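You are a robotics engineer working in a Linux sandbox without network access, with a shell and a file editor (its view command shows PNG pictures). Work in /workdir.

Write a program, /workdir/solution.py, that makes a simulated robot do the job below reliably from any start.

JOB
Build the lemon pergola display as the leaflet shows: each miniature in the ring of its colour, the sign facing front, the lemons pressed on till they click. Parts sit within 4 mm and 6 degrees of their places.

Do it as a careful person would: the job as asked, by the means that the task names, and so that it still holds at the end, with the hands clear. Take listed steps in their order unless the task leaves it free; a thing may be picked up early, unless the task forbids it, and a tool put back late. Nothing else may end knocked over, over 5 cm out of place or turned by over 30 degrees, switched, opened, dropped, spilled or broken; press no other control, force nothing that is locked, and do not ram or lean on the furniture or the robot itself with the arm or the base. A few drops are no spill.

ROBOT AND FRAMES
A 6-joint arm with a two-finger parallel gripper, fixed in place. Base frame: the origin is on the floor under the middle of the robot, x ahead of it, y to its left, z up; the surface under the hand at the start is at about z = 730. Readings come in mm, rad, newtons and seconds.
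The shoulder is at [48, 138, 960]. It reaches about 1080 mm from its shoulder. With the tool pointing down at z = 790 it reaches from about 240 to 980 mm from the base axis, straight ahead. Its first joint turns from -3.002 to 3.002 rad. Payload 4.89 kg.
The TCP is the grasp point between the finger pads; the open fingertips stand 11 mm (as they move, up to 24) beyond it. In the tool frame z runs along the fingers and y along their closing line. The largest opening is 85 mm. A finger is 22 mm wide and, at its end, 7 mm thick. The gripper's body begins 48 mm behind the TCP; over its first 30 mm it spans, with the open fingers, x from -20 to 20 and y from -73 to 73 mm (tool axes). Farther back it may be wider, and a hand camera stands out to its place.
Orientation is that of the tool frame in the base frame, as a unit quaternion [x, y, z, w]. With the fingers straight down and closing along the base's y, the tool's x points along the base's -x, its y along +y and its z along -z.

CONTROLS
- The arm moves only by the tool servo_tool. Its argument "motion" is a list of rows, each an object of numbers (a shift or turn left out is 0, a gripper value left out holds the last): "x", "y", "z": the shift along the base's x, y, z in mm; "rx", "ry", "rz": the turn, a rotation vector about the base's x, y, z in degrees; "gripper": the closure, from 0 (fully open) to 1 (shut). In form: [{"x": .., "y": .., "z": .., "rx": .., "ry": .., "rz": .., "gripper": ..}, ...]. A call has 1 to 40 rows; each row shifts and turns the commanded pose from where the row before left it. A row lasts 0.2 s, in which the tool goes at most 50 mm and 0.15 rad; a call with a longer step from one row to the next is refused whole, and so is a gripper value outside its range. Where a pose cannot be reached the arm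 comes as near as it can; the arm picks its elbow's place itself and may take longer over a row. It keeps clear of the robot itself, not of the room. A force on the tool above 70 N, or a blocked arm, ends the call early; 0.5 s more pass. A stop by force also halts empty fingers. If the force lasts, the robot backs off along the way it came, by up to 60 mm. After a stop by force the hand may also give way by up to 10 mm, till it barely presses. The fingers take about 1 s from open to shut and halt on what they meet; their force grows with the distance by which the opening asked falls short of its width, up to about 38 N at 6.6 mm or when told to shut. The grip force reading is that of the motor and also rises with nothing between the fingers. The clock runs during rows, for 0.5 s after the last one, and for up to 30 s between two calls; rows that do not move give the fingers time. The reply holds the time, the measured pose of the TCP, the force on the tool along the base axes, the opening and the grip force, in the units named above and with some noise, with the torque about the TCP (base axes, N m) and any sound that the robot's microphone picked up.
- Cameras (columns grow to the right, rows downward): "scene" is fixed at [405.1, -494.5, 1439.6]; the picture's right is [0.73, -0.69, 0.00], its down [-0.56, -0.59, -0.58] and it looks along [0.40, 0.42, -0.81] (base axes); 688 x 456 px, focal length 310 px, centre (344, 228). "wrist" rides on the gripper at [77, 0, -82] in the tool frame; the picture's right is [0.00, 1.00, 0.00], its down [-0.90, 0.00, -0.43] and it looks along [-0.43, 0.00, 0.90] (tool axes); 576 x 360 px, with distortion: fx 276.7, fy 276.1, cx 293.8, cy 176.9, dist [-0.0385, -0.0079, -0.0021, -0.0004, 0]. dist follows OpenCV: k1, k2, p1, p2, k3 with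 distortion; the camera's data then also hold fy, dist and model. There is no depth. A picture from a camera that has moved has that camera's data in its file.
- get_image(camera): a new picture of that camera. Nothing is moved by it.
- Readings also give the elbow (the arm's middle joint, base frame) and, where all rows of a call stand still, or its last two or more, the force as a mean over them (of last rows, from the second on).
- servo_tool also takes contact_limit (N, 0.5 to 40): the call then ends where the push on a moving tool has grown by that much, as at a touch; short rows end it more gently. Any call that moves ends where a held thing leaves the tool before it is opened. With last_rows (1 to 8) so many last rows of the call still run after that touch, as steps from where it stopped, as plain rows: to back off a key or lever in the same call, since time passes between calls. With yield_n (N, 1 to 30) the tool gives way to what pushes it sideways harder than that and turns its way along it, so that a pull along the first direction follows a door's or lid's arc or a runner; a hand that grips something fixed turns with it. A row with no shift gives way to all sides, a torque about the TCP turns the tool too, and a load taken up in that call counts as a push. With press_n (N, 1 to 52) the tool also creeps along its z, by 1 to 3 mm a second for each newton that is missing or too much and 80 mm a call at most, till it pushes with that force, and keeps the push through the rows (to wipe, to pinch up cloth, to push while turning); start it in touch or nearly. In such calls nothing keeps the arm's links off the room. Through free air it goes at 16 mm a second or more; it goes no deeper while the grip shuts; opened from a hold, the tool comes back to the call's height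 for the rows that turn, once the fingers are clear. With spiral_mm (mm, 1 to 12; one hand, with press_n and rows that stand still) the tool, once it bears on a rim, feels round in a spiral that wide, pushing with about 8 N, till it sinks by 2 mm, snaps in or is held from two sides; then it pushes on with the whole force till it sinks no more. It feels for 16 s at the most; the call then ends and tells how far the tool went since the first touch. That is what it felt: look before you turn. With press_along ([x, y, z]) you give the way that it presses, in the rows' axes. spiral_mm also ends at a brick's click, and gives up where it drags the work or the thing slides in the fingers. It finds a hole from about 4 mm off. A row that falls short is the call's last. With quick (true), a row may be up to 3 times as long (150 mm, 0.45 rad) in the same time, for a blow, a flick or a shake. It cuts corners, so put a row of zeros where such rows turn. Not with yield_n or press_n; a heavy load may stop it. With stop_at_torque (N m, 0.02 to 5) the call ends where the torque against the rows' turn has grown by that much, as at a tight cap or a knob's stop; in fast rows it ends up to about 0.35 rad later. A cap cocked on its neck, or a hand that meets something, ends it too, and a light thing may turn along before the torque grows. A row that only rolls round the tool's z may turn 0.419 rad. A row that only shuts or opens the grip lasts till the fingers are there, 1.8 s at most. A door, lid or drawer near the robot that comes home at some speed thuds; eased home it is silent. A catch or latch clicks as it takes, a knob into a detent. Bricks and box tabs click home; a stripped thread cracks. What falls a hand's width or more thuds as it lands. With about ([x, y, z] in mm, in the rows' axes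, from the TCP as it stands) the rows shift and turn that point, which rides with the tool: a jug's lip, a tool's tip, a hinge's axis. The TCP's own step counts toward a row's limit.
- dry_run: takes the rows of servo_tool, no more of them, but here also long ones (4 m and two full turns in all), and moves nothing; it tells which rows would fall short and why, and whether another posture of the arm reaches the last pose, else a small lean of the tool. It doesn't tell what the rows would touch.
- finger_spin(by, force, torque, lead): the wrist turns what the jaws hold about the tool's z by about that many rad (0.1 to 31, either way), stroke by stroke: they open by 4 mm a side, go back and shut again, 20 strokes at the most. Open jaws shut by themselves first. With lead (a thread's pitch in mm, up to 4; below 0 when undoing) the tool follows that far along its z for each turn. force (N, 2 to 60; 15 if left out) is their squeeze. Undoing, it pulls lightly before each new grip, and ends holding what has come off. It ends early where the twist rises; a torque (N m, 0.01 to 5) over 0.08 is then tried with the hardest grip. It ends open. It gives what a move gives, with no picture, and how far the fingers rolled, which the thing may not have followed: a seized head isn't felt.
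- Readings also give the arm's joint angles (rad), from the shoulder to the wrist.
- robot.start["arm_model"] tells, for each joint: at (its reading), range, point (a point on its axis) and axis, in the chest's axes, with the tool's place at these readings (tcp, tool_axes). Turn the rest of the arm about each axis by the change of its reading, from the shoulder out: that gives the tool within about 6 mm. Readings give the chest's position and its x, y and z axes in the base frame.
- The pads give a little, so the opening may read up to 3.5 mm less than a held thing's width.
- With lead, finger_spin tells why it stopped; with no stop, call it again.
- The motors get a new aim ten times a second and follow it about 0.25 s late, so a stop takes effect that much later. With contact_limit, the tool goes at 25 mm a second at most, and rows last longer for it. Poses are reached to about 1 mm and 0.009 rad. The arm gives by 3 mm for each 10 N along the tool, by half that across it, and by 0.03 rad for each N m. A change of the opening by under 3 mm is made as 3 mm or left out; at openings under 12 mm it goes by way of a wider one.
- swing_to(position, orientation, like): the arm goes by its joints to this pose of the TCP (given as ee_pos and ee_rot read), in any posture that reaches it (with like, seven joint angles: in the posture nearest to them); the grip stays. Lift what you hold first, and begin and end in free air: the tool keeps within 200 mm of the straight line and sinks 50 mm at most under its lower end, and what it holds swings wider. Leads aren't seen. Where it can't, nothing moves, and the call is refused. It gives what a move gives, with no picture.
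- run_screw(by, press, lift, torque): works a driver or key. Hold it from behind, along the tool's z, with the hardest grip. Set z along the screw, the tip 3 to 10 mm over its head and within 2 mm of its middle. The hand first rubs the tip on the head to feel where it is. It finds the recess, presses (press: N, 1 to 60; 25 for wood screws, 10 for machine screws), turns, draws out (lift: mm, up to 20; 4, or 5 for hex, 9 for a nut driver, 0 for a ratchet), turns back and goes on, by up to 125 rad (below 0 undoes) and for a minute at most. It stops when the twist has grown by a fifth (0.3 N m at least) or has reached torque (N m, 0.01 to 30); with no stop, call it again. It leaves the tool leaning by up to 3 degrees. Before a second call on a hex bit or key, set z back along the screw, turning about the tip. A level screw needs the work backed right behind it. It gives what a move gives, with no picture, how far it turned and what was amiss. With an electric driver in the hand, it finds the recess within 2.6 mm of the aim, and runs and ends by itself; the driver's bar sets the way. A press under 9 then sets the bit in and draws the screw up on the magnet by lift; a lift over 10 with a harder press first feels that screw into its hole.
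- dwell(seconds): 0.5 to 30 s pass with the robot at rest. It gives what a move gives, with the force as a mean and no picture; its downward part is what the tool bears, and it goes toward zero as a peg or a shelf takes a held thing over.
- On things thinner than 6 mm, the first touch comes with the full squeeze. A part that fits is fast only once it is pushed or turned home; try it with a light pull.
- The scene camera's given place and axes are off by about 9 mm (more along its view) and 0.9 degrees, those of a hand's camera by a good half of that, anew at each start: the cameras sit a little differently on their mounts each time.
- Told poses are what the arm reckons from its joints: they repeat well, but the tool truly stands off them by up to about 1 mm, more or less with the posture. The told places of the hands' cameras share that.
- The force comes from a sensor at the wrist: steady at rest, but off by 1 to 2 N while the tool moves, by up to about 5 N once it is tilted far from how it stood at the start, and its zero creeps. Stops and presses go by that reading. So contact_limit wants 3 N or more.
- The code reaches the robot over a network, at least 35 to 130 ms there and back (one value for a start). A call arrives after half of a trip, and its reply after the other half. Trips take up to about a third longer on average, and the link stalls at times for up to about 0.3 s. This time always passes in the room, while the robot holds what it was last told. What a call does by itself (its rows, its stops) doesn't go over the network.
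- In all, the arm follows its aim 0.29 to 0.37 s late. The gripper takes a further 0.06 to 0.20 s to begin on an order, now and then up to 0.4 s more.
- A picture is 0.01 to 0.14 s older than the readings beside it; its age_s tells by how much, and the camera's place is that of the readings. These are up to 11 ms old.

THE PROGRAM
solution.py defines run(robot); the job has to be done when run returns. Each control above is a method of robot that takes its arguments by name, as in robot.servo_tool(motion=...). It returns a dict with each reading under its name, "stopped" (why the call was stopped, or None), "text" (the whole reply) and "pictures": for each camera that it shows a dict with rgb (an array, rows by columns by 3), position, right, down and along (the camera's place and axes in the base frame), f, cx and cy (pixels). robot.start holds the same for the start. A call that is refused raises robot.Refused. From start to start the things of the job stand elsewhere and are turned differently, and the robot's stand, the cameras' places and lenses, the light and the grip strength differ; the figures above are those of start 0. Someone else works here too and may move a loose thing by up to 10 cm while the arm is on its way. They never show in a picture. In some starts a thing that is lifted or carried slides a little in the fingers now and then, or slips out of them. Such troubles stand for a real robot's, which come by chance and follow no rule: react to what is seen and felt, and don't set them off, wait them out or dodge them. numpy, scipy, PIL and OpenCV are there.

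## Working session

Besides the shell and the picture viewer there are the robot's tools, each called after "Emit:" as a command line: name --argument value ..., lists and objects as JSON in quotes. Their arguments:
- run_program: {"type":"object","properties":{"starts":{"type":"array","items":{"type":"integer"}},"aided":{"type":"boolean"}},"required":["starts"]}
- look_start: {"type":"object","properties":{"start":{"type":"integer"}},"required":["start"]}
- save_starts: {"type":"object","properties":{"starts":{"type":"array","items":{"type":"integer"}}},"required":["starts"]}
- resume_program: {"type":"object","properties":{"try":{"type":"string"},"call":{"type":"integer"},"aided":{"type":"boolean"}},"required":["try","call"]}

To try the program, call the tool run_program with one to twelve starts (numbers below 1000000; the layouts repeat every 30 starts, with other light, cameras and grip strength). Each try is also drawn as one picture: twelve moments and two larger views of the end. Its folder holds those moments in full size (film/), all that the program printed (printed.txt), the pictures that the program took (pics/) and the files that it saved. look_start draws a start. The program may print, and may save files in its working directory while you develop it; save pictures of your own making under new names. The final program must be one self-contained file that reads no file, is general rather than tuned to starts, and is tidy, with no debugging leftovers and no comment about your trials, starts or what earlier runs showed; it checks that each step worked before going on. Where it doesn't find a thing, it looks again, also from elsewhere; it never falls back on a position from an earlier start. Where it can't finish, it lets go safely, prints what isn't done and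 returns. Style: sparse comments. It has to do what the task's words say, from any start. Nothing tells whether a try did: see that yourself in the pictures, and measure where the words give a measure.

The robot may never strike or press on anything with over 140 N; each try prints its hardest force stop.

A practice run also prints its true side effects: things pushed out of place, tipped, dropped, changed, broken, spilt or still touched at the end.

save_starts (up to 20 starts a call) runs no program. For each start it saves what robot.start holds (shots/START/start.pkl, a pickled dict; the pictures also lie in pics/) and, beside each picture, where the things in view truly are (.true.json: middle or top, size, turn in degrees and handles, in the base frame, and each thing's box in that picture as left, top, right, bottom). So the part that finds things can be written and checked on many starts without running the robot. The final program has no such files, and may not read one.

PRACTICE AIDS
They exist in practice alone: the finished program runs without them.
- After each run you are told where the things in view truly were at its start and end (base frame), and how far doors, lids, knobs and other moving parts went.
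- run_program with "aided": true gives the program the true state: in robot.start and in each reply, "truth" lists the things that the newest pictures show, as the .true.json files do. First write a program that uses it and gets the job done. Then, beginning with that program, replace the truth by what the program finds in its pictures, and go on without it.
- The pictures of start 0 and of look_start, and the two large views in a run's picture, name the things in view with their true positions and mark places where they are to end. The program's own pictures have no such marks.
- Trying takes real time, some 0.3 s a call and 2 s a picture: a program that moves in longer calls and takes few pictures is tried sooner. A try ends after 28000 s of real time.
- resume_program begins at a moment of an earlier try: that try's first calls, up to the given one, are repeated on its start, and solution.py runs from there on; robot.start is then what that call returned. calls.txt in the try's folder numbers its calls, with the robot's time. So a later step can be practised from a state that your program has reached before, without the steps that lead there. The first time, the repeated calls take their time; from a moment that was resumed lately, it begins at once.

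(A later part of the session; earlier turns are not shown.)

View /workdir/tmp/a.png

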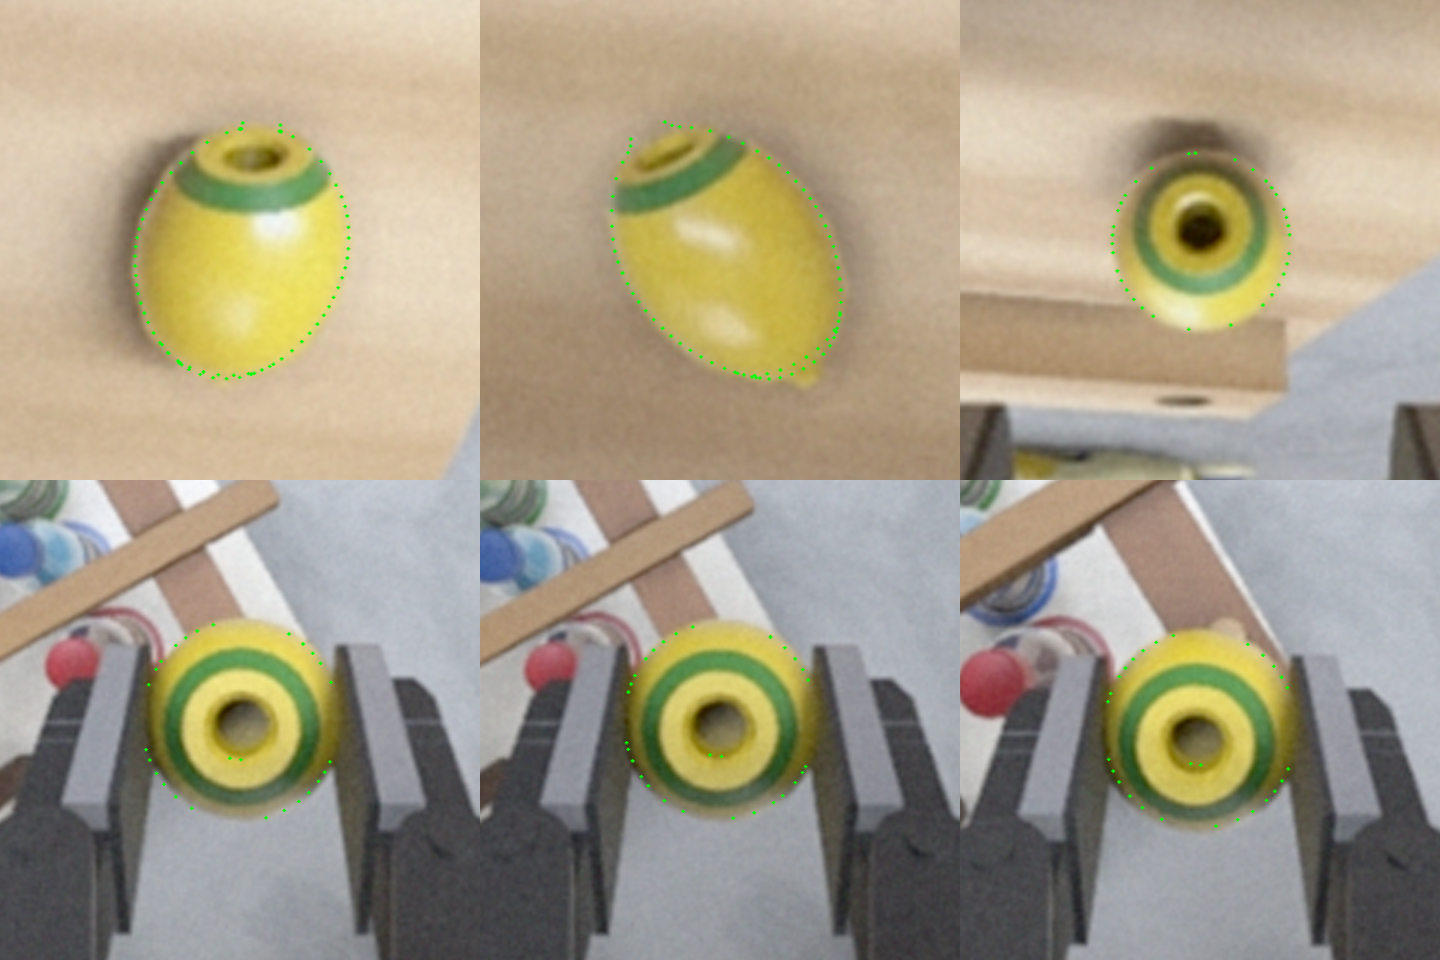

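```bash
cd /workdir && ls && wc -l src/*.py && cat src/a_base.py src/b_shapes.py
```

```text
cal0.py
dev.py
dev0.py
e1.py
e2.py
e3.py
ed.py
ex.py
exlib.py
lg.sh
lib.py
m1.py
m2.py
mk.py
par.sh
pics
runs
shots
show.py
sm.sh
solution.py
src
src_bak1
src_bak2
start0
t1.py
t10.py
t11.py
t12.py
t13.py
t14.py
t15.py
t16.py
t17.py
t18.py
t19.py
t2.py
t20.py
t21.py
t22.py
t3.py
t4.py
t5.py
t6.py
t7.py
t8.py
t9.py
tmp
tools.py
   157 src/a_base.py
   190 src/b_shapes.py
   250 src/c_view.py
   296 src/d_find.py
   167 src/e_arm.py
   130 src/f_plan.py
   232 src/g_bench.py
   523 src/h_build.py
    73 src/z_dev.py
  2018 total
"""Builds the lemon pergola display: miniatures, sign, posts, beams, rafters, lemons.

Parts are found by fitting their outlines to the hand camera's pictures. Lengths are in mm,
angles in degrees unless they are joint angles, and poses are 4 x 4 matrices.
"""
import copy
from collections import Counter
from contextlib import suppress
from functools import cached_property, lru_cache
from itertools import chain, product

import cv2
import numpy as np
from scipy import ndimage
from scipy.interpolate import PchipInterpolator
from scipy.optimize import least_squares, linear_sum_assignment
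from scipy.spatial.transform import Rotation

X, Y, Z = np.eye(3)
inv, norm = np.linalg.inv, np.linalg.norm


class Trouble(Exception):
    """A step did not work out."""


# ---------------------------------------------------------------- geometry

def shift(x=0.0, y=0.0, z=0.0):
    T = np.eye(4)
    T[:3, 3] = x, y, z
    return T


def twist(v):
    T = shift(*v[:3])
    T[:3, :3] = cv2.Rodrigues(np.array(v[3:6], float))[0]
    return T


def turn(axis, degrees):
    return twist(np.r_[0, 0, 0, np.radians(degrees) * np.asarray(axis)])


def rotvec(T):
    return Rotation.from_matrix(T[:3, :3]).as_rotvec()


def placed(T, point):
    T = T.copy()
    T[:3, 3] = point
    return T


def apply(T, points):
    return np.asarray(points, float) @ T[:3, :3].T + T[:3, 3]


def unit(v):
    return v / np.maximum(norm(v, axis=-1, keepdims=True), 1e-9)


def heading(v):
    return np.degrees(np.arctan2(v[1], v[0]))


def angle(a, b):
    return np.degrees(np.arccos(np.clip(unit(a) @ unit(b), -1, 1)))


def swing(a, b):
    """The smallest turn that takes direction a to b."""
    return turn(unit(np.cross(a, b)), angle(a, b))


def downward(yaw=0.0, pitch=0.0):
    """The tool pointing down, its camera looking towards yaw, its fingers pitched that way."""
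    return turn(Z, yaw) @ turn(Y, 180 - pitch)


def box(x0, x1, y0, y1, z0, z1):
    return shift((x0 + x1) / 2, (y0 + y1) / 2, (z0 + z1) / 2), np.abs([x1 - x0, y1 - y0, z1 - z0]) / 2


def moved(T, boxes):
    return [(T @ B, half) for B, half in boxes]


def local(boxes, points):
    frames = np.array([B for B, _ in boxes])
    return (points[None] - frames[:, None, :3, 3]) @ frames[:, :3, :3], np.array([h for _, h in boxes])[:, None]


def distance_table(boxes, points):
    inside, half = local(boxes, points)
    out = np.abs(inside) - half
    return norm(np.maximum(out, 0), axis=2) + np.minimum(out.max(2), 0)


def distances(boxes, points):
    """Signed distance of each point from the nearest box."""
    return distance_table(boxes, points).min(0) if boxes else np.full(len(points), np.inf)


def boxes_near(boxes, centre, radius):
    return [b for b, d in zip(boxes, distance_table(boxes, centre[None])) if d < radius] if boxes else []


def gap(boxes, points, horizon=40.0):
    """The least distance between a cloud of points and the boxes, up to the horizon."""
    centre = points.mean(0)
    near = boxes_near(boxes, centre, norm(points - centre, axis=1).max() + horizon)
    return min(horizon, distances(near, points).min())


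def hidden(boxes, points, eye, grow=0.0):
    """Which points a box hides from the eye."""
    if not boxes:
        return np.zeros(len(points), bool)
    inside, half = local(boxes, np.vstack([points, eye]))
    start, ray = inside[:, :-1], inside[:, -1:] - inside[:, :-1] + 1e-9
    a, b = (-half - grow - start) / ray, (half + grow - start) / ray
    return (np.maximum(np.minimum(a, b).max(2), 0) < np.minimum(np.maximum(a, b).min(2), 1)).any(0)


def skin(boxes, step):
    """Points all over the faces of the boxes."""
    clouds = []
    for B, half in boxes:
        grid = np.stack(np.meshgrid(*[np.linspace(-h, h, int(2 * h / step) + 2) for h in half]), -1).reshape(-1, 3)
        clouds.append(apply(B, grid[(np.abs(grid) > half - 1e-6).any(1)]))
    return np.vstack(clouds)


def line(a, b, step=5.0):
    a, b = np.array(a, float), np.array(b, float)
    n = max(2, int(norm(b - a) / step))
    return a + np.linspace(0, 1, n + 2)[1:-1, None] * (b - a), np.tile(unit(b - a), (n, 1))


def circle(x, y, z, r, n):
    a = np.arange(n) * 2 * np.pi / n
    return np.c_[x + r * np.cos(a), y + r * np.sin(a), z + 0 * a], np.c_[-np.sin(a), np.cos(a), 0 * a]


def loop(corners, step=5.0):
    return [line(a, b, step) for a, b in zip(corners, corners[1:] + corners[:1])]


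def lid(x0, x1, y0, y1, z, step):
    return loop([(x0, y0, z), (x1, y0, z), (x1, y1, z), (x0, y1, z)], step)


def joined(edges):
    return np.vstack([e[0] for e in edges]), np.vstack([e[1] for e in edges])


# ---------------------------------------------------------------- the kit

class Shape:
    """What all shapes have; the parts of the kit get the rest from describe."""

    def __init__(self, name, boxes, points):
        self.name, self.boxes, self.skin = name, boxes, points
        self.size, self.middle = np.ptp(points, axis=0), (points.min(0) + points.max(0)) / 2

    def describe(self, marks, likely, wobble, flips=()):
        """marks: colours and points that show them; likely: the least merit of a true find;
        wobble: the doubt in a rough guess at its turn; flips: turns that leave it looking much the same."""
        self.marks, self.likely, self.wobble, self.flips = marks, likely, wobble, flips


class Block(Shape):
    """A shape with flat faces: boxes for its body, and its edges as points with tangents."""

    def __init__(self, name, boxes, edges):
        super().__init__(name, boxes, skin(boxes, max(7, boxes[0][1].max() / 20)))
        self.points, self.tangents = joined(edges)

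    def outline(self, eye):
        seen = ~hidden(self.boxes, self.points, eye, -0.05)
        return self.points[seen], self.tangents[seen]


class Turned(Shape):
    """A shape that is round about its z: its profile as (z, radius), the stretches of it
    that have a clear outline, the spacing of points on that, and its rims."""

    def __init__(self, name, profile, flanks, pitch, rims, boxes):
        self.flanks, self.pitch = np.concatenate([np.arange(a, b, pitch / 12) for a, b in flanks]), pitch
        self.z, self.r = np.array(profile, float).T
        self.rims = joined([circle(0, 0, z, r, n) for z, r, n in rims])
        levels = np.linspace(0, self.z[-1], int(self.z[-1] / 6) + 2)
        super().__init__(name, boxes, np.vstack([circle(0, 0, z, self.radius(z), 12)[0] for z in levels]))

    def radius(self, z):
        return np.interp(z, self.z, self.r, left=0, right=0)

    def outline(self, eye):
        z = self.flanks
        r, slope = self.radius(z), self.radius(z + 0.5) - self.radius(z - 0.5)
        cosine = (r - slope * (z - eye[2])) / max(norm(eye[:2]), 0.1)
        z, r, slope, cosine = (v[np.abs(cosine) < 1] for v in (z, r, slope, cosine))
        spaced = np.diff(np.floor((z + np.abs(np.diff(r * cosine, prepend=0)).cumsum()) / self.pitch), prepend=-1) > 0
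        z, r, slope, cosine = (np.tile(v[spaced], 2) for v in (z, r, slope, cosine))
        a = np.arctan2(eye[1], eye[0]) + np.arccos(cosine) * np.repeat([1, -1], len(z) // 2)
        flank = np.c_[r * np.cos(a), r * np.sin(a), z]
        along = unit(np.cross(np.c_[np.cos(a), np.sin(a), -slope], eye - flank))
        points, tangents = joined([(flank, along), self.rims])
        ray = points[:, None] + np.geomspace(1, 90, 20)[:, None] * unit(eye - points)[:, None]
        seen = (np.hypot(ray[..., 0], ray[..., 1]) > self.radius(ray[..., 2]) - 0.15).all(1)
        return points[seen], tangents[seen]


def curve(profile):
    z, r = np.array(profile, float).T
    fine = np.linspace(z[0], z[-1], 90)
    return np.c_[fine, PchipInterpolator(z, r)(fine)]


def notched_bar(name, length, width, height, notches, gap, depth, side, extra=()):
    """A bar along x with notches in its top (side 1) or its bottom (side -1)."""
    x, y, top = length / 2, width / 2, side * height / 2
    floor = top - side * depth
    cuts = [-x] + [n + s * gap / 2 for n in notches for s in (-1, 1)] + [x]
    boxes = [box(-x, x, -y, y, -top, floor)]
    edges = loop([(-x, -y, -top), (x, -y, -top), (x, y, -top), (-x, y, -top)]) + list(extra)
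    for a, b in zip(cuts[::2], cuts[1::2]):
        boxes.append(box(a, b, -y, y, -top, top))
        edges += loop([(a, -y, top), (b, -y, top), (b, y, top), (a, y, top)], 4)
    edges += [line((e, -y, z), (e, y, z), 2) for e in (-x, x) for z in (-top, top)]
    for s in (-y, y):
        edges += [line((e, s, -top), (e, s, top), 4) for e in (-x, x)]
        for a, b in zip(cuts[1:-1:2], cuts[2::2]):
            edges += [line((a, s, top), (a, s, floor)), line((a, s, floor), (b, s, floor)),
                      line((b, s, floor), (b, s, top))]
    return Block(name, boxes, edges)


TABLE_Z, PLINTH_HEIGHT, TRAY_HEIGHT = 730.0, 28.0, 8.0
RINGS = [(x, 5.0) for x in (-86, -43, 0, 43, 86)]
HOLES = [(x, y) for y in (-55.0, 55.0) for x in (-110.0, 110.0)]
NOTCHES = (-72.0, -24.0, 24.0, 72.0)
SLOT_Y = -60.0

# The plinth's frame lies in the middle of its top; its front is towards -y.
PLINTH = Block("plinth", [box(-130, 130, -80, 80, -PLINTH_HEIGHT, 0)],
               loop([(-130.1, -80.1, 0), (130.1, -80.1, 0), (130.1, 80.1, 0), (-130.1, 80.1, 0)], 9)
               + loop([(-65.7, -63, 0), (65.7, -63, 0), (65.7, -57, 0), (-65.7, -57, 0)], 7)
               + [circle(x, y, 0, 20.6, 24) for x, y in RINGS] + [circle(x, y, 0, 7.15, 16) for x, y in HOLES])
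DISPLAY = Block("display", [box(-135, 135, -85, 85, 0, 195)], lid(-135, 135, -85, 85, 195, 30))
BEAM = notched_bar("beam", 269.6, 15.6, 15.6, NOTCHES, 11.0, 6.0, 1,
                   [circle(x, 0, z, 4.1, 10) for x in (-110, 110) for z in (-7.8, 7.8)])
RAFTER = notched_bar("rafter", 169.6, 9.85, 15.6, (-55, 55), 17.0, 6.0, -1)
# The sign stands on its frame's origin; its face is towards -y.
SIGN = Block("sign", [box(-65, 65, -2.6, 2.6, 0, 42)],
             [line((-65, y, z), (65, y, z), 5) for y in (-2.6, 2.6) for z in (0, 42)]
             + [line((x, y, 0), (x, y, 42), 3) for x in (-65, 65) for y in (-2.6, 2.6)]
             + [line((x, -2, z), (x, 2, z), 0.6) for x in (-65, 65) for z in (0, 42)])
BOTTLE = Turned("miniature",
                [(0, 14.9), (15.9, 14.9), (16, 15.2), (49, 15.2), (49.1, 14.9), (60, 14.5), (68, 13), (76, 9.7),
                 (81, 7.6), (88.4, 7.5), (88.5, 8.85), (102, 8.85)],
                [(18, 48), (90, 101)], 2.5,
                [(0.5, 14.7, 28), (16, 15.2, 28), (22.5, 15.2, 28), (42.5, 15.2, 28), (49, 15.2, 28), (88.5, 8.85, 20), (102, 8.85, 24)],
                [box(-14, 14, -14, 14, 0, 74), box(-8.8, 8.8, -8.8, 8.8, 74, 102)])
POST = Turned("post", [(0, 6.75), (156.8, 6.75), (156.9, 3.7), (184, 3.7), (186, 2.2)],
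              [(3, 154), (159, 183)], 4.0,
              [(0, 6.75, 20), (156.8, 6.75, 24), (186, 2.2, 8)],
              [box(-6.7, 6.7, -6.7, 6.7, 0, 156), box(-3.7, 3.7, -3.7, 3.7, 156, 186)])
# A lemon's frame lies in the mouth of its socket.
LEMON = Turned("lemon",
               curve([(0, 7.7), (3, 10), (8, 12.5), (14, 14.3), (20, 14.9), (26, 14), (32, 11.2), (37, 7.3), (40, 3.5),
                      (41, 2.7), (43.3, 2.2), (44.2, 0.8)]),
               [(1, 43)], 2.0, [(0, 7.7, 24), (3, 10, 28), (0, 4, 12)],
               [box(-13.5, 13.5, -13.5, 13.5, 5, 33), box(-7, 7, -7, 7, 0, 42)])

BOTTLE.describe([(None, circle(0, 0, 93, 6, 8)[0])], 0.33, (0.004, 0.004, 0))
POST.describe([("brown", line((0, 0, 30), (0, 0, 150))[0])], 0.4, (0.06, 0.06, 0))
LEMON.describe([("yellow", np.vstack([circle(0, 0, z, r, 8)[0] for z, r in ((12, 10), (20, 12), (28, 10), (35, 5))])),
                ("green", circle(0, 0, 1, 5, 8)[0])], 0.34, (0.08, 0.08, 0), [turn(Y, 180)])
SIGN.describe([(tint, line((-50, y, z), (50, y, z))[0]) for tint, y, z in
               (("clay", 0, 42), ("clay", 2.6, 28), ("pale", -2.6, 28))], 0.3, (0.03, 0.02, 0.02), [turn(Z, 180)])
BEAM.describe([("brown", line(-130 * X, 130 * X)[0])], 0.35, (0.15, 0.05, 0.04), [turn(X, a) for a in (90, 180, 270)])
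RAFTER.describe([("oak", line(-80 * X, 80 * X)[0])], 0.42, (0.1, 0.07, 0.05), [turn(X, 180)])


def tray(name, width, depth, fittings):
    """A board on the table, with fittings given as (x0, x1, y0, y1, top)."""
    solids = [(-width / 2, width / 2, -depth / 2, depth / 2, TRAY_HEIGHT)] + fittings
    return Block(name, [box(*s[:4], 0, s[4]) for s in solids], [edge for s in solids for edge in lid(*s, 14)])


PEGS = [(x, -91.0) for x in (-102, -34, 34, 102)]
HOLDER = shift(105.5, -55.5, TRAY_HEIGHT) @ turn(Z, -90)
RACK_TRAY = tray("tray with the rack", 280, 280, [(-124, 124, 84, 116, 28)]
                 + [(x - 3, x + 3, y - 3, y + 3, 17) for x, y in PEGS])
RAIL_TRAY = tray("tray with the rails", 290, 310,
                 [(-135, 55, y - 4, y + 4, 16) for y in (-25.5, -86)] + [(x - 4, x + 4, 72, 150, 16) for x in (-48, 48)]
                 + [(93, 102, -129, 17, 18), (109, 118, -129, 17, 18)])
# The table's frame lies in the middle of its front edge. Walls stand to its right and behind it,
# a door stands out from the right wall, and another table adjoins it on the left.
TABLE = Block("table", [box(0, 780, -600, 600, -60, 0)], lid(0, 780, -600, 600, 0, 30))
ROOM = [box(-1200, 900, -800, -595, -800, 1400), box(740, 900, -800, 1400, -800, 1400),
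        box(-1200, -98, -800, -480, -800, 1400), box(0, 780, 600, 1400, -60, 60)]
SLANT = shift(z=5) @ turn(X, -30)
LEAFLET = Block("leaflet", moved(SLANT, [box(-210, 210, 0, 10, 0, 305)]) + [box(-210, 210, 10, 170, 0, 10)],
                [line(*apply(SLANT, ends), 12) for ends in ([(-210, 0, 0), (210, 0, 0)], [(-210, 0, 0), (-210, 0, 200)],
                                                            [(210, 0, 0), (210, 0, 200)])])


# ---------------------------------------------------------------- the hand

CAMERA_AT = np.array([77.0, 0.0, -82.0])


def fingertip(opening):
    """How far the fingertips stand beyond the TCP."""
    return np.sqrt(56.8 ** 2 - (opening / 2 - 5.4) ** 2) - 32.0


@lru_cache(maxsize=None)
def hand_boxes(opening):
    """The fingers' pads and links, then the body and its camera, in the tool frame."""
    def link(a, b, half_x, half_y):
        a, b = np.r_[0, a], np.r_[0, b]
        return shift(*(a + b) / 2) @ swing(Z, b - a), np.array([half_x, half_y, norm(b - a) / 2 + 2])

    y, tip = opening / 2, fingertip(opening)
    bend = np.arcsin(37.1 / 56.8) - np.arcsin((y - 5.4) / 56.8) - 0.13
    knuckle = (30.6 + 31.8 * np.cos(bend), -83.4 + 31.8 * np.sin(bend))
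    outer, inner = (y + 25.2, tip - 51.4), (y + 7.3, tip - 44.9)
    finger = [box(-11, 11, y, y + 7, tip - 38, tip), box(-8, 8, y + 5, y + 13, tip - 45, tip - 17),
              link((y + 12, tip - 38), outer, 13.5, 7), link(outer, knuckle, 13.5, 7),
              link(inner, (12.7, -76.9), 19.5, 6.5), link(knuckle, (30.6, -83.4), 12, 7)]
    body = [box(-20, 20, -25, 25, -78, -48), box(-36, 36, -38, 38, -190, -72), box(-58, -30, -18, 18, -145, -100),
            box(30, 85, -8, 8, -130, -100),
            (shift(*CAMERA_AT) @ turn(Y, -25.5) @ shift(z=-17), np.array([18.0, 18.0, 18.0]))]
    return finger + moved(turn(Z, 180), finger) + body


@lru_cache(maxsize=None)
def hand_skin(opening):
    """Clouds of points on the pads, the links and the body, each with the room that it needs."""
    boxes = hand_boxes(opening)
    return [(skin([boxes[0], boxes[6]], 6), 0), (skin(boxes[1:6] + boxes[7:12], 11), 1.5), (skin(boxes[12:], 16), 6)]
```

```bash
cd /workdir && cat src/c_view.py src/d_find.py
```

```text
# ---------------------------------------------------------------- pictures

# hue, its spread, range of saturation, range of brightness (the plinth's top is 1)
TINTS = {"yellow": (54, 13, (0.42, 9), (0.3, 9)), "orange": (23, 10, (0.54, 9), (0.55, 9)),
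         "green": (115, 40, (0.3, 9), (0.1, 9)), "blue": (220, 25, (0.38, 9), (0.3, 9)),
         "red": (354, 13, (0.4, 9), (0.35, 9)), "dark": (20, 18, (0.3, 9), (0.02, 0.45)),
         "brown": (19, 13, (0.3, 9), (0.02, 0.78)), "oak": (28, 11, (0.36, 9), (0.1, 1.1)),
         "clay": (14, 12, (0.28, 9), (0.2, 9)), "pale": (0, 999, (-1, 0.24), (0.3, 9))}
COLOURS = ("yellow", "orange", "green", "blue", "red")


class View:
    """A picture of the hand camera, with the tool's pose and the opening when it was taken."""

    def __init__(self, picture, tool, opening, mount, white):
        self.rgb = picture["rgb"]
        axes = np.array([picture["right"], picture["down"], picture["along"]]).T
        self.told = placed(twist(np.r_[0, 0, 0, Rotation.from_matrix(axes).as_rotvec()]), picture["position"])
        self.tool, self.opening = tool, opening
        self.focal = np.array([picture["f"], picture.get("fy", picture["f"])])
        self.centre = np.array([picture["cx"], picture["cy"]]) - 0.5
        self.dist = np.array(picture.get("dist", np.zeros(5)), float)
        self.size = np.array(self.rgb.shape[1::-1])
        self.fingers = moved(tool, hand_boxes(round(opening))[:12])
        self.smooth = cv2.GaussianBlur(self.rgb.astype(np.float32), (0, 0), 0.7)
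        self.smooth *= 128 / max(np.median(self.smooth), 40)
        self.twin = None
        self.adjust(mount, white)

    def adjust(self, mount, white=None):
        if white is not None:
            balanced = cv2.GaussianBlur((self.rgb / white).astype(np.float32), (0, 0), 0.7)
            self.hsv, self.log, self.tints = cv2.cvtColor(balanced, cv2.COLOR_RGB2HSV), np.log(balanced + 0.04), {}
            self.chroma = balanced @ np.float32([[-260, -130], [480, 130], [-220, 0]])
        self.pose = self.told @ mount
        self.eye = self.pose[:3, 3]

    def moved_to(self, tool):
        """The same camera at another pose of the tool, to tell what it would see."""
        other = copy.copy(self)
        other.pose = tool @ inv(self.tool) @ self.pose
        other.eye, other.fingers = other.pose[:3, 3], moved(tool, hand_boxes(85)[:12])
        return other

    def project(self, points):
        c = (points - self.eye) @ self.pose[:3, :3]
        depth = np.maximum(c[..., 2], 1.0)
        x, y = c[..., 0] / depth, c[..., 1] / depth
        r = np.minimum(x * x + y * y, 2.5)
        k1, k2, p1, p2, k3 = self.dist
        gain = 1 + r * (k1 + r * (k2 + r * k3))
        bent = np.stack([x * gain + 2 * p1 * x * y + p2 * (r + 2 * x * x),
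                         y * gain + 2 * p2 * x * y + p1 * (r + 2 * y * y)], -1)
        return bent * self.focal + self.centre

    def rays(self, pixels):
        flat = (np.asarray(pixels, float).reshape(-1, 1, 2) - self.centre) / self.focal
        return np.c_[cv2.undistortPoints(flat, np.eye(3), self.dist)[:, 0], np.ones(len(flat))] @ self.pose[:3, :3].T

    def on_plane(self, pixels, z):
        rays = self.rays(pixels)
        return self.eye + rays * ((z - self.eye[2]) / np.minimum(rays[:, 2], -0.05))[:, None]

    def inside(self, pixels, margin=4):
        return ((pixels > margin) & (pixels < self.size - 1 - margin)).all(-1)

    def sees(self, points, blockers=()):
        return self.inside(self.project(points)) & ~hidden(self.fingers + list(blockers), points, self.eye, 1.0)

    @cached_property
    def free(self):
        """1 where the picture shows the room, 0 where it shows the fingers."""
        mask = np.ones(self.size[::-1], np.float32)
        for finger in self.fingers:
            corners = np.clip(self.project(skin([(finger[0], finger[1] + 1)], 999)), -2000, 2000)
            cv2.fillConvexPoly(mask, cv2.convexHull(corners.astype(np.int32)), 0)
        return cv2.erode(mask, np.ones((5, 5)), borderValue=0)

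    def tint(self, name):
        """How well each pixel matches a named colour, from 0 to 1."""
        if name not in self.tints:
            hue, spread, saturation, value = TINTS[name]
            h, s, v = np.moveaxis(self.hsv, 2, 0)
            margins = [(spread - np.abs((h - hue + 180) % 360 - 180)) / 5, (s - saturation[0]) / 0.1,
                       (saturation[1] - s) / 0.1, (v - value[0]) / 0.06, (value[1] - v) / 0.1]
            self.tints[name] = np.clip(np.min(margins, 0) + 0.5, 0, 1)
        return self.tints[name]

    def normals(self, points, tangents):
        pixels = self.project(points)
        along = unit(self.project(points + 0.2 * tangents) - pixels)
        return pixels, np.stack([-along[..., 1], along[..., 0]], -1)

    def contrast(self, shape, pixels, normals, reach):
        """The colour gradient across the outline, in steps of half a pixel along the normals.

        With a twin picture, only edges count that both show at the same pixels.
        """
        steps = np.arange(-reach - 1, reach + 1.1, 0.5)
        across = pixels[:, None] + steps[:, None] * normals[:, None]
        along = normals[:, None, ::-1] * [1, -1]
        image = self.chroma if shape is LEMON else self.smooth
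        colours = sum(sample(image, across + s * along, cv2.INTER_CUBIC) for s in (-1, 0, 1)) / 3
        gradient = norm(colours[:, 2:] - colours[:, :-2], axis=2)
        if self.twin:
            gradient = np.minimum(gradient, self.twin.contrast(shape, pixels, normals, reach)[1])
        return steps[1:-1], gradient

    def edges(self, shape, points, tangents, reach):
        """The picture's edge next to each outline point: pixel, normal and weight."""
        pixels, normals = self.normals(points, tangents)
        steps, g = self.contrast(shape, pixels, normals, reach)
        peaks = (g[:, 1:-1] >= g[:, :-2]) & (g[:, 1:-1] > g[:, 2:])
        merit = peaks * np.sqrt(g[:, 1:-1]) * np.exp(-0.7 * (steps[1:-1] / reach) ** 2)
        rows, best = np.arange(len(points)), merit.argmax(1) + 1
        a, b, c = g[rows, best - 1], g[rows, best], g[rows, best + 1]
        offset = steps[best] + np.clip(0.25 * (a - c) / np.minimum(a - 2 * b + c, -1e-6), -0.5, 0.5)
        return pixels + offset[:, None] * normals, normals, peaks.any(1) * b ** 2 / (b ** 2 + 100)


def sample(image, pixels, how=cv2.INTER_LINEAR):
    pixels = np.clip(pixels, -9, 9999).astype(np.float32)
    return cv2.remap(image, pixels[..., 0], pixels[..., 1], how)


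def outline_in(view, shape, T, blockers=()):
    """The outline points of a shape at T that the view shows, in the shape's frame."""
    points, tangents = shape.outline(apply(inv(T), view.eye))
    if not len(points):
        return points, tangents
    ray = unit(apply(inv(T), view.eye) - points)
    seen = view.sees(apply(T, points), blockers) & (np.abs((ray * tangents).sum(1)) < 0.97)
    return points[seen], tangents[seen]


def calibrate(views, T, mount):
    """The camera's true seat on its mount and the plinth's pose, from views of the plinth."""
    x = np.r_[mount[:3, 3], rotvec(mount), T[:3, 3], np.radians(heading(T[:, 0]))]

    def unpack(x):
        for view in views:
            view.adjust(twist(x[:6]))
        return twist(np.r_[x[6:9], 0, 0, x[9]])

    def misfit(x):
        T = unpack(x)
        errors = [((view.project(apply(T, points)) - pixels) * normals).sum(1) * weights
                  for view, points, pixels, normals, weights in matches]
        return np.concatenate(errors + [x[:3] / 8, x[3:6] / 0.015])

    unpack(x)
    own = [fit(PLINTH, T, [view], (8, 8, 8, 0.02, 0.02, 0.05), scan=12)[0] for view in views]
    for reach in (2, 1.5, 1.5):
        matches = []
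        for view, S in zip(views, own):
            points, tangents = outline_in(view, PLINTH, S)
            matches.append((view, points, *view.edges(PLINTH, apply(S, points), tangents @ S[:3, :3].T, reach)))
        if reach == 2:
            x = least_squares(misfit, x, loss="soft_l1", x_scale="jac").x
        x = least_squares(misfit, x, loss="cauchy", f_scale=0.3, x_scale="jac").x
        own = [unpack(x)] * len(views)
    return twist(x[:6]), own[0]


def support(shape, T, views, blockers=()):
    """The share of the visible outline that lies on an edge of the pictures, and its number of points."""
    hits = []
    for view in views:
        points, tangents = outline_in(view, shape, T, blockers)
        if len(points):
            found, _, weights = view.edges(shape, apply(T, points), tangents @ T[:3, :3].T, 2)
            hits.append(weights * np.exp(-((found - view.project(apply(T, points))) ** 2).sum(1) / 1.5))
    hits = np.concatenate(hits + [np.zeros(0)])
    return hits.sum() / (len(hits) + 3), len(hits)


def tinted(views, points, name, blockers=()):
    """The share of the points that show a colour."""
    values = [sample(view.tint(name), view.project(points)[None])[0][view.sees(points, blockers)] for view in views]
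    values = np.concatenate(values + [np.zeros(0)])
    return values.mean() if len(values) else 0.0


def motion_of(view, points, centre, normals):
    """How far each point's picture moves along its normal for a small shift and turn about the centre."""
    pixels = view.project(points)
    by_shift = np.stack([((view.project(points + 0.1 * e) - pixels) * normals).sum(1) for e in (X, Y, Z)], 1) / 0.1
    return np.c_[by_shift, np.cross(points - centre, by_shift)]


def fit(shape, T, views, slack, scan=0.0, blockers=(), frame=None):
    """Moves a shape from T onto the pictures' edges; gives the pose and its support.

    slack is the doubt in T as three shifts and three turns (rad) in the given frame, by default
    the base's axes at the shape's origin. With scan, so many mm around T are searched first.
    """
    F = shift(*T[:3, 3]) if frame is None else frame
    axes, slack = F[:3, :3], np.maximum(slack, 1e-5)
    to_base = np.kron(np.eye(2), axes)
    state = np.zeros(6)

    def pose():
        return F @ twist(state) @ inv(F) @ T

    def outlines():
        S = pose()
        for view in views:
            points, tangents = outline_in(view, shape, S, blockers)
            if len(points):
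                yield view, apply(S, points), tangents @ S[:3, :3].T

    if scan:
        steps, tables = [], []
        for view, points, tangents in outlines():
            pixels, normals = view.normals(points, tangents)
            steps.append(motion_of(view, points, F[:3, 3], normals) @ to_base)
            g = view.contrast(shape, pixels, normals, 40)[1]
            g = ndimage.maximum_filter1d(g / (g + 15), 3, axis=1)
            tables.append(g - ndimage.uniform_filter1d(g, 21, axis=1))
        if steps:
            steps, tables = np.vstack(steps), np.vstack(tables)
            rows, rng = np.arange(len(steps)), np.random.default_rng(0)
            spread = slack * scan / slack[:3].max()
            pool = np.zeros((1, 6))
            for width, count in ((1, 4000), (0.3, 1500), (0.1, 800)):
                trials = pool[rng.integers(len(pool), size=count)] + rng.uniform(-1, 1, (count, 6)) * spread * width
                pool = np.vstack([pool, trials])
                cells = np.clip(np.rint(2 * pool @ steps.T + 81), 0, tables.shape[1] - 1).astype(int)
                merit = tables[rows, cells].mean(1) - 0.002 * ((pool / spread) ** 2).sum(1)
                pool = pool[np.argsort(-merit)[:12]]
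            state = pool[0]
    for reach in (3, 2.5, 2, 1.5, 1.5):
        rows, errors, weights = [], [], []
        for view, points, tangents in outlines():
            found, normals, weight = view.edges(shape, points, tangents, reach)
            rows.append(motion_of(view, points, apply(F, state[:3]), normals) @ to_base)
            errors.append(((found - view.project(points)) * normals).sum(1))
            weights.append(weight)
        if not rows:
            return T, 0.0
        J, errors, weights = np.vstack(rows), np.concatenate(errors), np.concatenate(weights)
        step = np.zeros(6)
        for _ in range(4):
            w = weights / (1 + ((errors - J @ step) / (reach / 3)) ** 2)
            step = np.linalg.solve(J.T @ (w[:, None] * J) + np.diag(slack ** -2.0),
                                   J.T @ (w * errors) - state / slack ** 2)
        state = state + step
    return pose(), support(shape, pose(), views, blockers)[0]


# ---------------------------------------------------------------- finding things

class Thing:
    """A shape at a pose; miniatures also have a colour."""

    def __init__(self, shape, pose, colour=None):
        self.shape, self.pose, self.colour = shape, pose, colour

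    @property
    def boxes(self):
        return moved(self.pose, self.shape.boxes)

    @property
    def middle(self):
        return apply(self.pose, self.shape.middle)

    def __str__(self):
        return f"{self.colour} {self.shape.name}" if self.colour else self.shape.name


def boxes_of(things):
    return [b for thing in things for b in thing.boxes]


class Ground:
    """A grid over a rectangle of the table, on which pictures are laid out flat."""

    def __init__(self, low, high, step):
        self.step, self.pixels = step, {}
        self.xy = np.stack(np.meshgrid(*[np.arange(a, b, step) for a, b in zip(low, high)], indexing="ij"), -1)

    def flat(self, view, image, z):
        if (view, z) not in self.pixels:
            self.pixels[view, z] = view.project(np.dstack([self.xy, np.full(self.xy.shape[:2], z)])).astype(np.float32)
        return sample(image, self.pixels[view, z])

    def blend(self, views, image_of, z, sharpness=4, least=1e-6):
        """The mean of the views' images on the plane at z; near and steep views count most."""
        total, weight = 0, least
        for view in views:
            height = view.eye[2] - z
            w = (300 * height / (((self.xy - view.eye[:2]) ** 2).sum(2) + height ** 2)) ** sharpness
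            w = (w * self.flat(view, view.free, z)).astype(np.float32)[..., None]
            total, weight = total + w * np.atleast_3d(self.flat(view, image_of(view), z)), weight + w
        return np.squeeze(total / weight)

    def votes(self, views, tint, z):
        return self.blend(views, lambda view: view.tint(tint), z, 1, 0.3)

    def disc(self, outer, inner=-1.0):
        n = int(outer / self.step) + 1
        r = np.hypot(*np.mgrid[-n:n + 1, -n:n + 1]) * self.step
        kernel = ((r <= outer) & (r > inner)).astype(np.float32)
        return kernel / kernel.sum()

    def peaks(self, merit, apart, count, least):
        tops = np.argwhere((merit == ndimage.maximum_filter(merit, int(2 * apart / self.step) + 1)) & (merit > least))
        return sorted(map(tuple, tops), key=lambda top: -merit[top])[:count]

    def spots(self, image, radius, count, least, z):
        """The places of round bright spots."""
        merit = (cv2.filter2D(image, -1, self.disc(radius))
                 - 0.5 * cv2.filter2D(image, -1, self.disc(2.8 * radius, 2 * radius)))
        return [shift(*self.xy[top], z) for top in self.peaks(merit, 1.2 * radius, count, least)]

    def patches(self, image, inner, outer, yaws, count, apart, z):
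        """The poses at which the rectangle inner is brighter than the rest of the rectangle outer."""
        n = int(np.hypot(*np.abs(outer).reshape(2, 2).max(1)) / self.step) + 2
        grid = np.moveaxis(np.mgrid[-n:n + 1, -n:n + 1], 0, -1) * self.step
        best, best_yaw = np.zeros(image.shape), np.zeros(image.shape)
        for yaw in yaws:
            x, y = np.moveaxis(grid @ turn(Z, yaw)[:2, :2], -1, 0)
            a, b = (np.clip(np.min([x - r[0], r[1] - x, y - r[2], r[3] - y], 0) / self.step + 0.5, 0, 1)
                    for r in (inner, outer))
            merit = cv2.filter2D(image.astype(np.float32), -1, a / a.sum() - (b - a) / (b - a).sum())
            best_yaw[merit > best] = yaw
            best = np.maximum(best, merit)
        return [shift(*self.xy[top], z) @ turn(Z, best_yaw[top]) for top in self.peaks(best, apart, count, 1e-3)]


def nearest_views(views, shape, T, count=4, blockers=()):
    points = apply(T, shape.skin[::len(shape.skin) // 30 + 1])
    merits = [view.sees(points, blockers).mean() / norm(view.eye - points.mean(0)) for view in views]
    return [views[k] for k in np.argsort(merits)[::-1][:count] if merits[k] > 0]


def find_plinth(view, z):
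    """The plinth's pose in one view, from its row of rings, its holes and its slot."""
    ground = Ground(view.eye[:2] - [350, 600], view.eye[:2] + [600, 600], 2.0)
    pale = ground.flat(view, view.smooth.min(2), z)
    shown = cv2.erode(ground.flat(view, view.free, z), np.ones((5, 5)))

    def darker(inner, outer):
        return np.clip(cv2.filter2D(pale, -1, outer) / (cv2.filter2D(pale, -1, inner) + 5) - 1, -0.3, 0.6) * shown

    ring = np.minimum(darker(ground.disc(20.6, 16), ground.disc(27, 22)), darker(ground.disc(20.6, 16), ground.disc(12)))
    spot = darker(ground.disc(5), ground.disc(14, 9))
    ring, spot = cv2.dilate(ring, np.ones((3, 3))), cv2.dilate(spot, np.ones((5, 5)))
    marks = [(ring, p, 2) for p in RINGS] + [(spot, p, 1) for p in HOLES]
    marks += [(spot, (x, SLOT_Y), 1) for x in (-50, -25, 0, 25, 50)]
    best = (-np.inf, None)
    for yaw in range(0, 360, 3):
        R = turn(Z, yaw)
        merit = sum(weight * np.roll(image, -np.rint(R[:2, :2] @ p / ground.step).astype(int), (0, 1))
                    for image, p, weight in marks)
        if merit.max() > best[0]:
            best = merit.max(), shift(*ground.xy[np.unravel_index(merit.argmax(), merit.shape)], z) @ R
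    return fit(PLINTH, best[1], [view], (6, 6, 6, 0.01, 0.01, 0.05), scan=8)


def find_plinth_again(views, plinth, blockers):
    """The pose of a plinth that may have been shifted, with parts on it; blockers are given in its frame."""
    ground = Ground(plinth[:2, 3] - 330, plinth[:2, 3] + 330, 3.0)
    pale, yaw = ground.blend(views, lambda view: view.log.min(2), plinth[2, 3]), round(heading(plinth[:, 0]))
    seeds = ground.patches(pale, (-130, 130, -80, 80), (-145, 145, -95, 95), range(yaw - 44, yaw + 45, 2), 3, 20, plinth[2, 3])
    fits = [fit(PLINTH, T, nearest_views(views, PLINTH, T), (8, 8, 0.3, 0, 0, 0.04), 10, moved(T, blockers))
            for T in [plinth] + seeds]
    T, merit = max(fits, key=lambda f: f[1])
    if merit < 0.4:
        raise Trouble("the plinth is not to be seen")
    return T


def find_fixtures(views, near, z):
    """The table, the leaflet and the two trays, for the bench around the point near."""
    ground = Ground(near[:2] - [400, 800], near[:2] + [520, 800], 4.0)
    image = ground.blend(views, lambda view: view.log, z)
    across, along = (norm(np.gradient(image, axis=k), axis=2) for k in (0, 1))
    x = ground.xy[:, 0, 0]
    front = x[(np.quantile(across[:, 70:-70], 0.3, axis=1) * (x < near[0])).argmax()]
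    sides = np.quantile(along[(x > front + 10) & (x < front + 400)], 0.3, axis=0)
    middle = ground.xy[0, (sides[:-300] + sides[300:]).argmax() + 150, 1]
    table = fit(TABLE, shift(front, middle, z), views, (6, 6, 0.1, 0, 0, 0.01), scan=8)[0]
    top = (ground.xy[..., 0] > front) & (np.abs(ground.xy[..., 1] - middle) < 595)
    back = top & (ground.xy[..., 0] > front + 300) & (norm(ground.xy - near[:2], axis=2) > 160)

    def best(shape, seeds):
        fits = [fit(shape, T, nearest_views(views, shape, T), (14, 14, 0.1, 0, 0, 0.04), scan=28) for T in seeds]
        T, merit = max(fits, key=lambda f: f[1], default=(None, 0))
        if merit < 0.3:
            raise Trouble(f"the {shape.name} is not to be seen")
        return Thing(shape, T)

    pale, warm = image.min(2), image[..., 0] - image[..., 2]
    edges = ground.patches(back * np.maximum(pale - np.median(pale[back]), 0), (-208, 208, 8, 24), (-232, 232, -16, 24),
                           range(-130, -49, 2), 10, 16, z)
    boards = ground.patches(top * np.clip(warm - np.median(warm[top]), 0, 0.25), (-142, 142, -148, 148),
                            (-165, 165, -170, 170), range(0, 180, 5), 3, 120, z)
    boards = [T @ turn(Z, a) for T in boards for a in range(0, 360, 90)]
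    return Thing(TABLE, table), best(LEAFLET, edges), best(RACK_TRAY, boards), best(RAIL_TRAY, boards)


def resting(shape, place, R, boxes, steepest=0.3):
    """The pose of a shape turned by R with its middle over place, let down onto the boxes along place's x."""
    points = apply(R, shape.skin - shape.middle)
    along = np.linspace(-0.9, 0.9, 41) * points[:, 0].max() * (0.3 if shape is LEMON else 1)
    levels = np.arange(-1, 45, 2.0)
    probes = apply(place, [(x, 0, z) for x in along for z in levels])
    heights = ((distances(boxes, probes) < 0).reshape(len(along), -1) * (levels + 1)).max(1)
    slopes = np.linspace(-steepest, steepest, 61) * (shape is not LEMON)
    centres = (heights - slopes[:, None] * along).max(1)
    k = (centres + np.abs(slopes)).argmin()
    return place @ shift(z=centres[k] - points[:, 2].min()) @ turn(Y, -np.degrees(slopes[k])) @ R @ shift(*-shape.middle)


def merit_of(thing, views, blockers):
    """How well the views bear out a thing: its outline's support, weighed by its colours."""
    own = [(B, half - 1.5) for B, half in thing.boxes] if thing.shape is SIGN else []
    colours = [tinted(views, apply(thing.pose, points), tint or thing.colour, list(blockers) + own)
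               for tint, points in thing.shape.marks]
    bonus = 0.1 * sum(colours[1:])
    return (support(thing.shape, thing.pose, views, blockers)[0] + bonus) * np.clip(2 * colours[0] - 0.5, 0.1, 1)


def refit(thing, views, blockers=(), scan=0.0, doubt=1.0):
    """The thing moved onto the views' edges; doubt scales how far it may go."""
    shape = thing.shape
    prone = isinstance(shape, Turned) and thing.pose[2, 2] < 0.9
    slack = np.r_[6.0, 6.0, 2.0 if shape is SIGN else 6.0, (0.15, 0.1, 0) if prone else shape.wobble] * doubt
    T = fit(shape, thing.pose, views, slack, scan, blockers, placed(thing.pose, thing.middle))[0]
    return Thing(shape, T, thing.colour)


def jogged(thing, moves):
    """The thing after each of the moves, which are given in its own axes about its middle."""
    about = thing.pose @ shift(*thing.shape.middle)
    return [Thing(thing.shape, about @ move @ shift(*-thing.shape.middle), thing.colour) for move in moves]


def identify(guesses, views, blockers, scan, thorough=False):
    """The best of several guesses at one thing, fitted, and its merit."""
    def ranked(things):
        return sorted(((merit_of(thing, views, blockers), thing) for thing in things), key=lambda r: -r[0])

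    best = ranked([refit(guess, views, blockers, scan) for guess in guesses])[0][1]
    if best.shape is SIGN or (thorough and isinstance(best.shape, Block)):
        # Long parallel edges are easily taken for one another.
        jogs = [shift(y=y, z=z) for y in range(-8, 9, 4) for z in (-7, -2, 2, 7)]
        best = ranked([best] + [refit(other, views, blockers) for other in jogged(best, jogs)])[0][1]
    best = ranked([best] + [refit(other, views, blockers, 3.0) for other in jogged(best, best.shape.flips)])[0][1]
    if thorough and best.shape is LEMON:
        # A lemon may lean on an edge at any angle.
        for size in (25, 10):
            jogs = [turn(X, a) @ turn(Y, b) for a, b in product((-size, 0, size), repeat=2)]
            best = ranked([best] + [refit(other, views, blockers, 4.0) for other in jogged(best, jogs)])[0][1]
    return best, merit_of(best, views, blockers)


def ways_to_rest(shape, place, boxes):
    """The poses in which a beam, a rafter or a lemon may rest at a place."""
    if shape is LEMON:
        return [place @ shift(z=TRAY_HEIGHT)] + [resting(shape, place @ turn(Z, yaw), turn(Y, 90), boxes)
                                                 for yaw in range(0, 360, 30)]
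    poses = [resting(shape, place, turn(X, roll), boxes, steepest)
             for roll in {BEAM: (0, 30, -30), RAFTER: (0, 90)}.get(shape, ()) for steepest in (0.02, 0.3)]
    return poses[::2] + [T for level, T in zip(poses[::2], poses[1::2]) if angle(T[:3, 0], level[:3, 0]) > 2]


def guesses_for(shape, colour, ground, views, fixtures, plinth, raised):
    """Where parts of a kind may be: for each spot, the ways in which one could rest there.

    raised is how far above the usual heights to look.
    """
    table_z, boxes = fixtures[0].pose[2, 3], boxes_of([*fixtures[2:], plinth])
    z, upright, prone = table_z + raised, np.eye(4), turn(Y, 90)

    def bars(tint, length, width, count):
        ridges = []
        for height in (12, 28 - raised / 2):
            dark = -ground.blend(views, lambda view: view.log[..., 2], z + height)
            ridge = cv2.morphologyEx(dark, cv2.MORPH_TOPHAT, (ground.disc(22) > 0).astype(np.uint8))
            ridges.append(np.minimum(ridge, 0.8) * ground.votes(views, tint, z + height))
        x, y = length / 2, width / 2
        return ground.patches(np.sqrt(np.mean(ridges, 0)), (-x, x, -y, y), (-x - 30, x + 30, -y - 4, y + 4),
                              range(0, 180, 2), count, 8, table_z)

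    def spots(tint, heights, radius, count, least):
        return ground.spots(np.min([ground.votes(views, tint, z + h) for h in heights], 0), radius, count, least, table_z)

    if shape is BOTTLE:
        for T in spots(colour, [106], 7, 2, 0.3):
            yield [resting(shape, T, upright, boxes)]
        for T in spots(colour, [19], 7, 3, 0.4):
            yield [resting(shape, T @ turn(Z, yaw) @ shift(x=-44), prone, boxes) for yaw in range(0, 360, 15)]
    elif shape is POST:
        for T in spots("dark", [55, 100, 145], 5, 7, 0.2):
            yield [T @ shift(z=TRAY_HEIGHT)]
        for T in bars("dark", 156, 14, 8):
            yield [resting(shape, T @ turn(Z, yaw) @ shift(x=15), prone, boxes) for yaw in (0, 180)]
    elif shape is LEMON:
        for T in spots("yellow", [21], 12, 9, 0.3):
            yield ways_to_rest(shape, T, boxes)
    elif shape is SIGN:
        yield [fixtures[3].pose @ HOLDER]
        for T in ground.patches(ground.votes(views, "clay", z + 46), (-65, 65, -3, 3), (-85, 85, -9, 9),
                                range(0, 180, 3), 3, 10, table_z):
            yield [resting(shape, T, upright, boxes)]
    else:
        for T in bars(shape.marks[0][0], shape.size[0], 17, 6 if shape is BEAM else 16):
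            yield ways_to_rest(shape, T, boxes)


def overlaps(thing, boxes):
    core = apply(thing.pose, thing.shape.middle + 0.6 * (thing.shape.skin - thing.shape.middle))
    return (distances(boxes, core) < 0).mean() > 0.08


def find_parts(wanted, views, fixtures, built, earlier=(), misses=()):
    """Looks for the wanted parts, given as (shape, colour); gives those that it finds.

    earlier: where parts were seen before; misses: finds that a near look did not bear out.
    """
    table = fixtures[0].pose[:3, 3]
    ground = Ground(table[:2] - [30, 600], table[:2] + [640, 600], 2.0)
    candidates, known, trays = [], boxes_of(built), boxes_of(fixtures[2:])
    for shape, colour in dict.fromkeys(wanted):
        count = wanted.count((shape, colour))
        for poses in chain(([t.pose] for t in earlier if (t.shape, t.colour) == (shape, colour)),
                           *(guesses_for(shape, colour, ground, views, fixtures, built[0], up) for up in (0, 22))):
            if not count:
                break
            if distances(known, apply(poses[0], shape.middle)[None])[0] > 1:
                near = nearest_views(views, shape, poses[0], 4, known)
                thing, merit = identify([Thing(shape, T, colour) for T in poses], near, known + trays, 9.0)
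                failed = sum(t.shape is shape and norm(t.middle - thing.middle) < 15 for t in misses)
                thing.merit = merit  # DEV
                if merit > shape.likely - 0.08 and thing.middle[0] > table[0] + 8:
                    candidates.append((merit - shape.likely - 0.15 * failed, thing))
                if merit > shape.likely + 0.2 and not failed and not overlaps(thing, known):
                    known, count = known + thing.boxes, count - 1
    found, wanted = [], list(wanted)
    for margin, thing in sorted(candidates, key=lambda c: -c[0]):
        if (thing.shape, thing.colour) in wanted and not overlaps(thing, boxes_of([*fixtures, *built, *found])):
            found.append(thing)
            wanted.remove((thing.shape, thing.colour))
    return found
```

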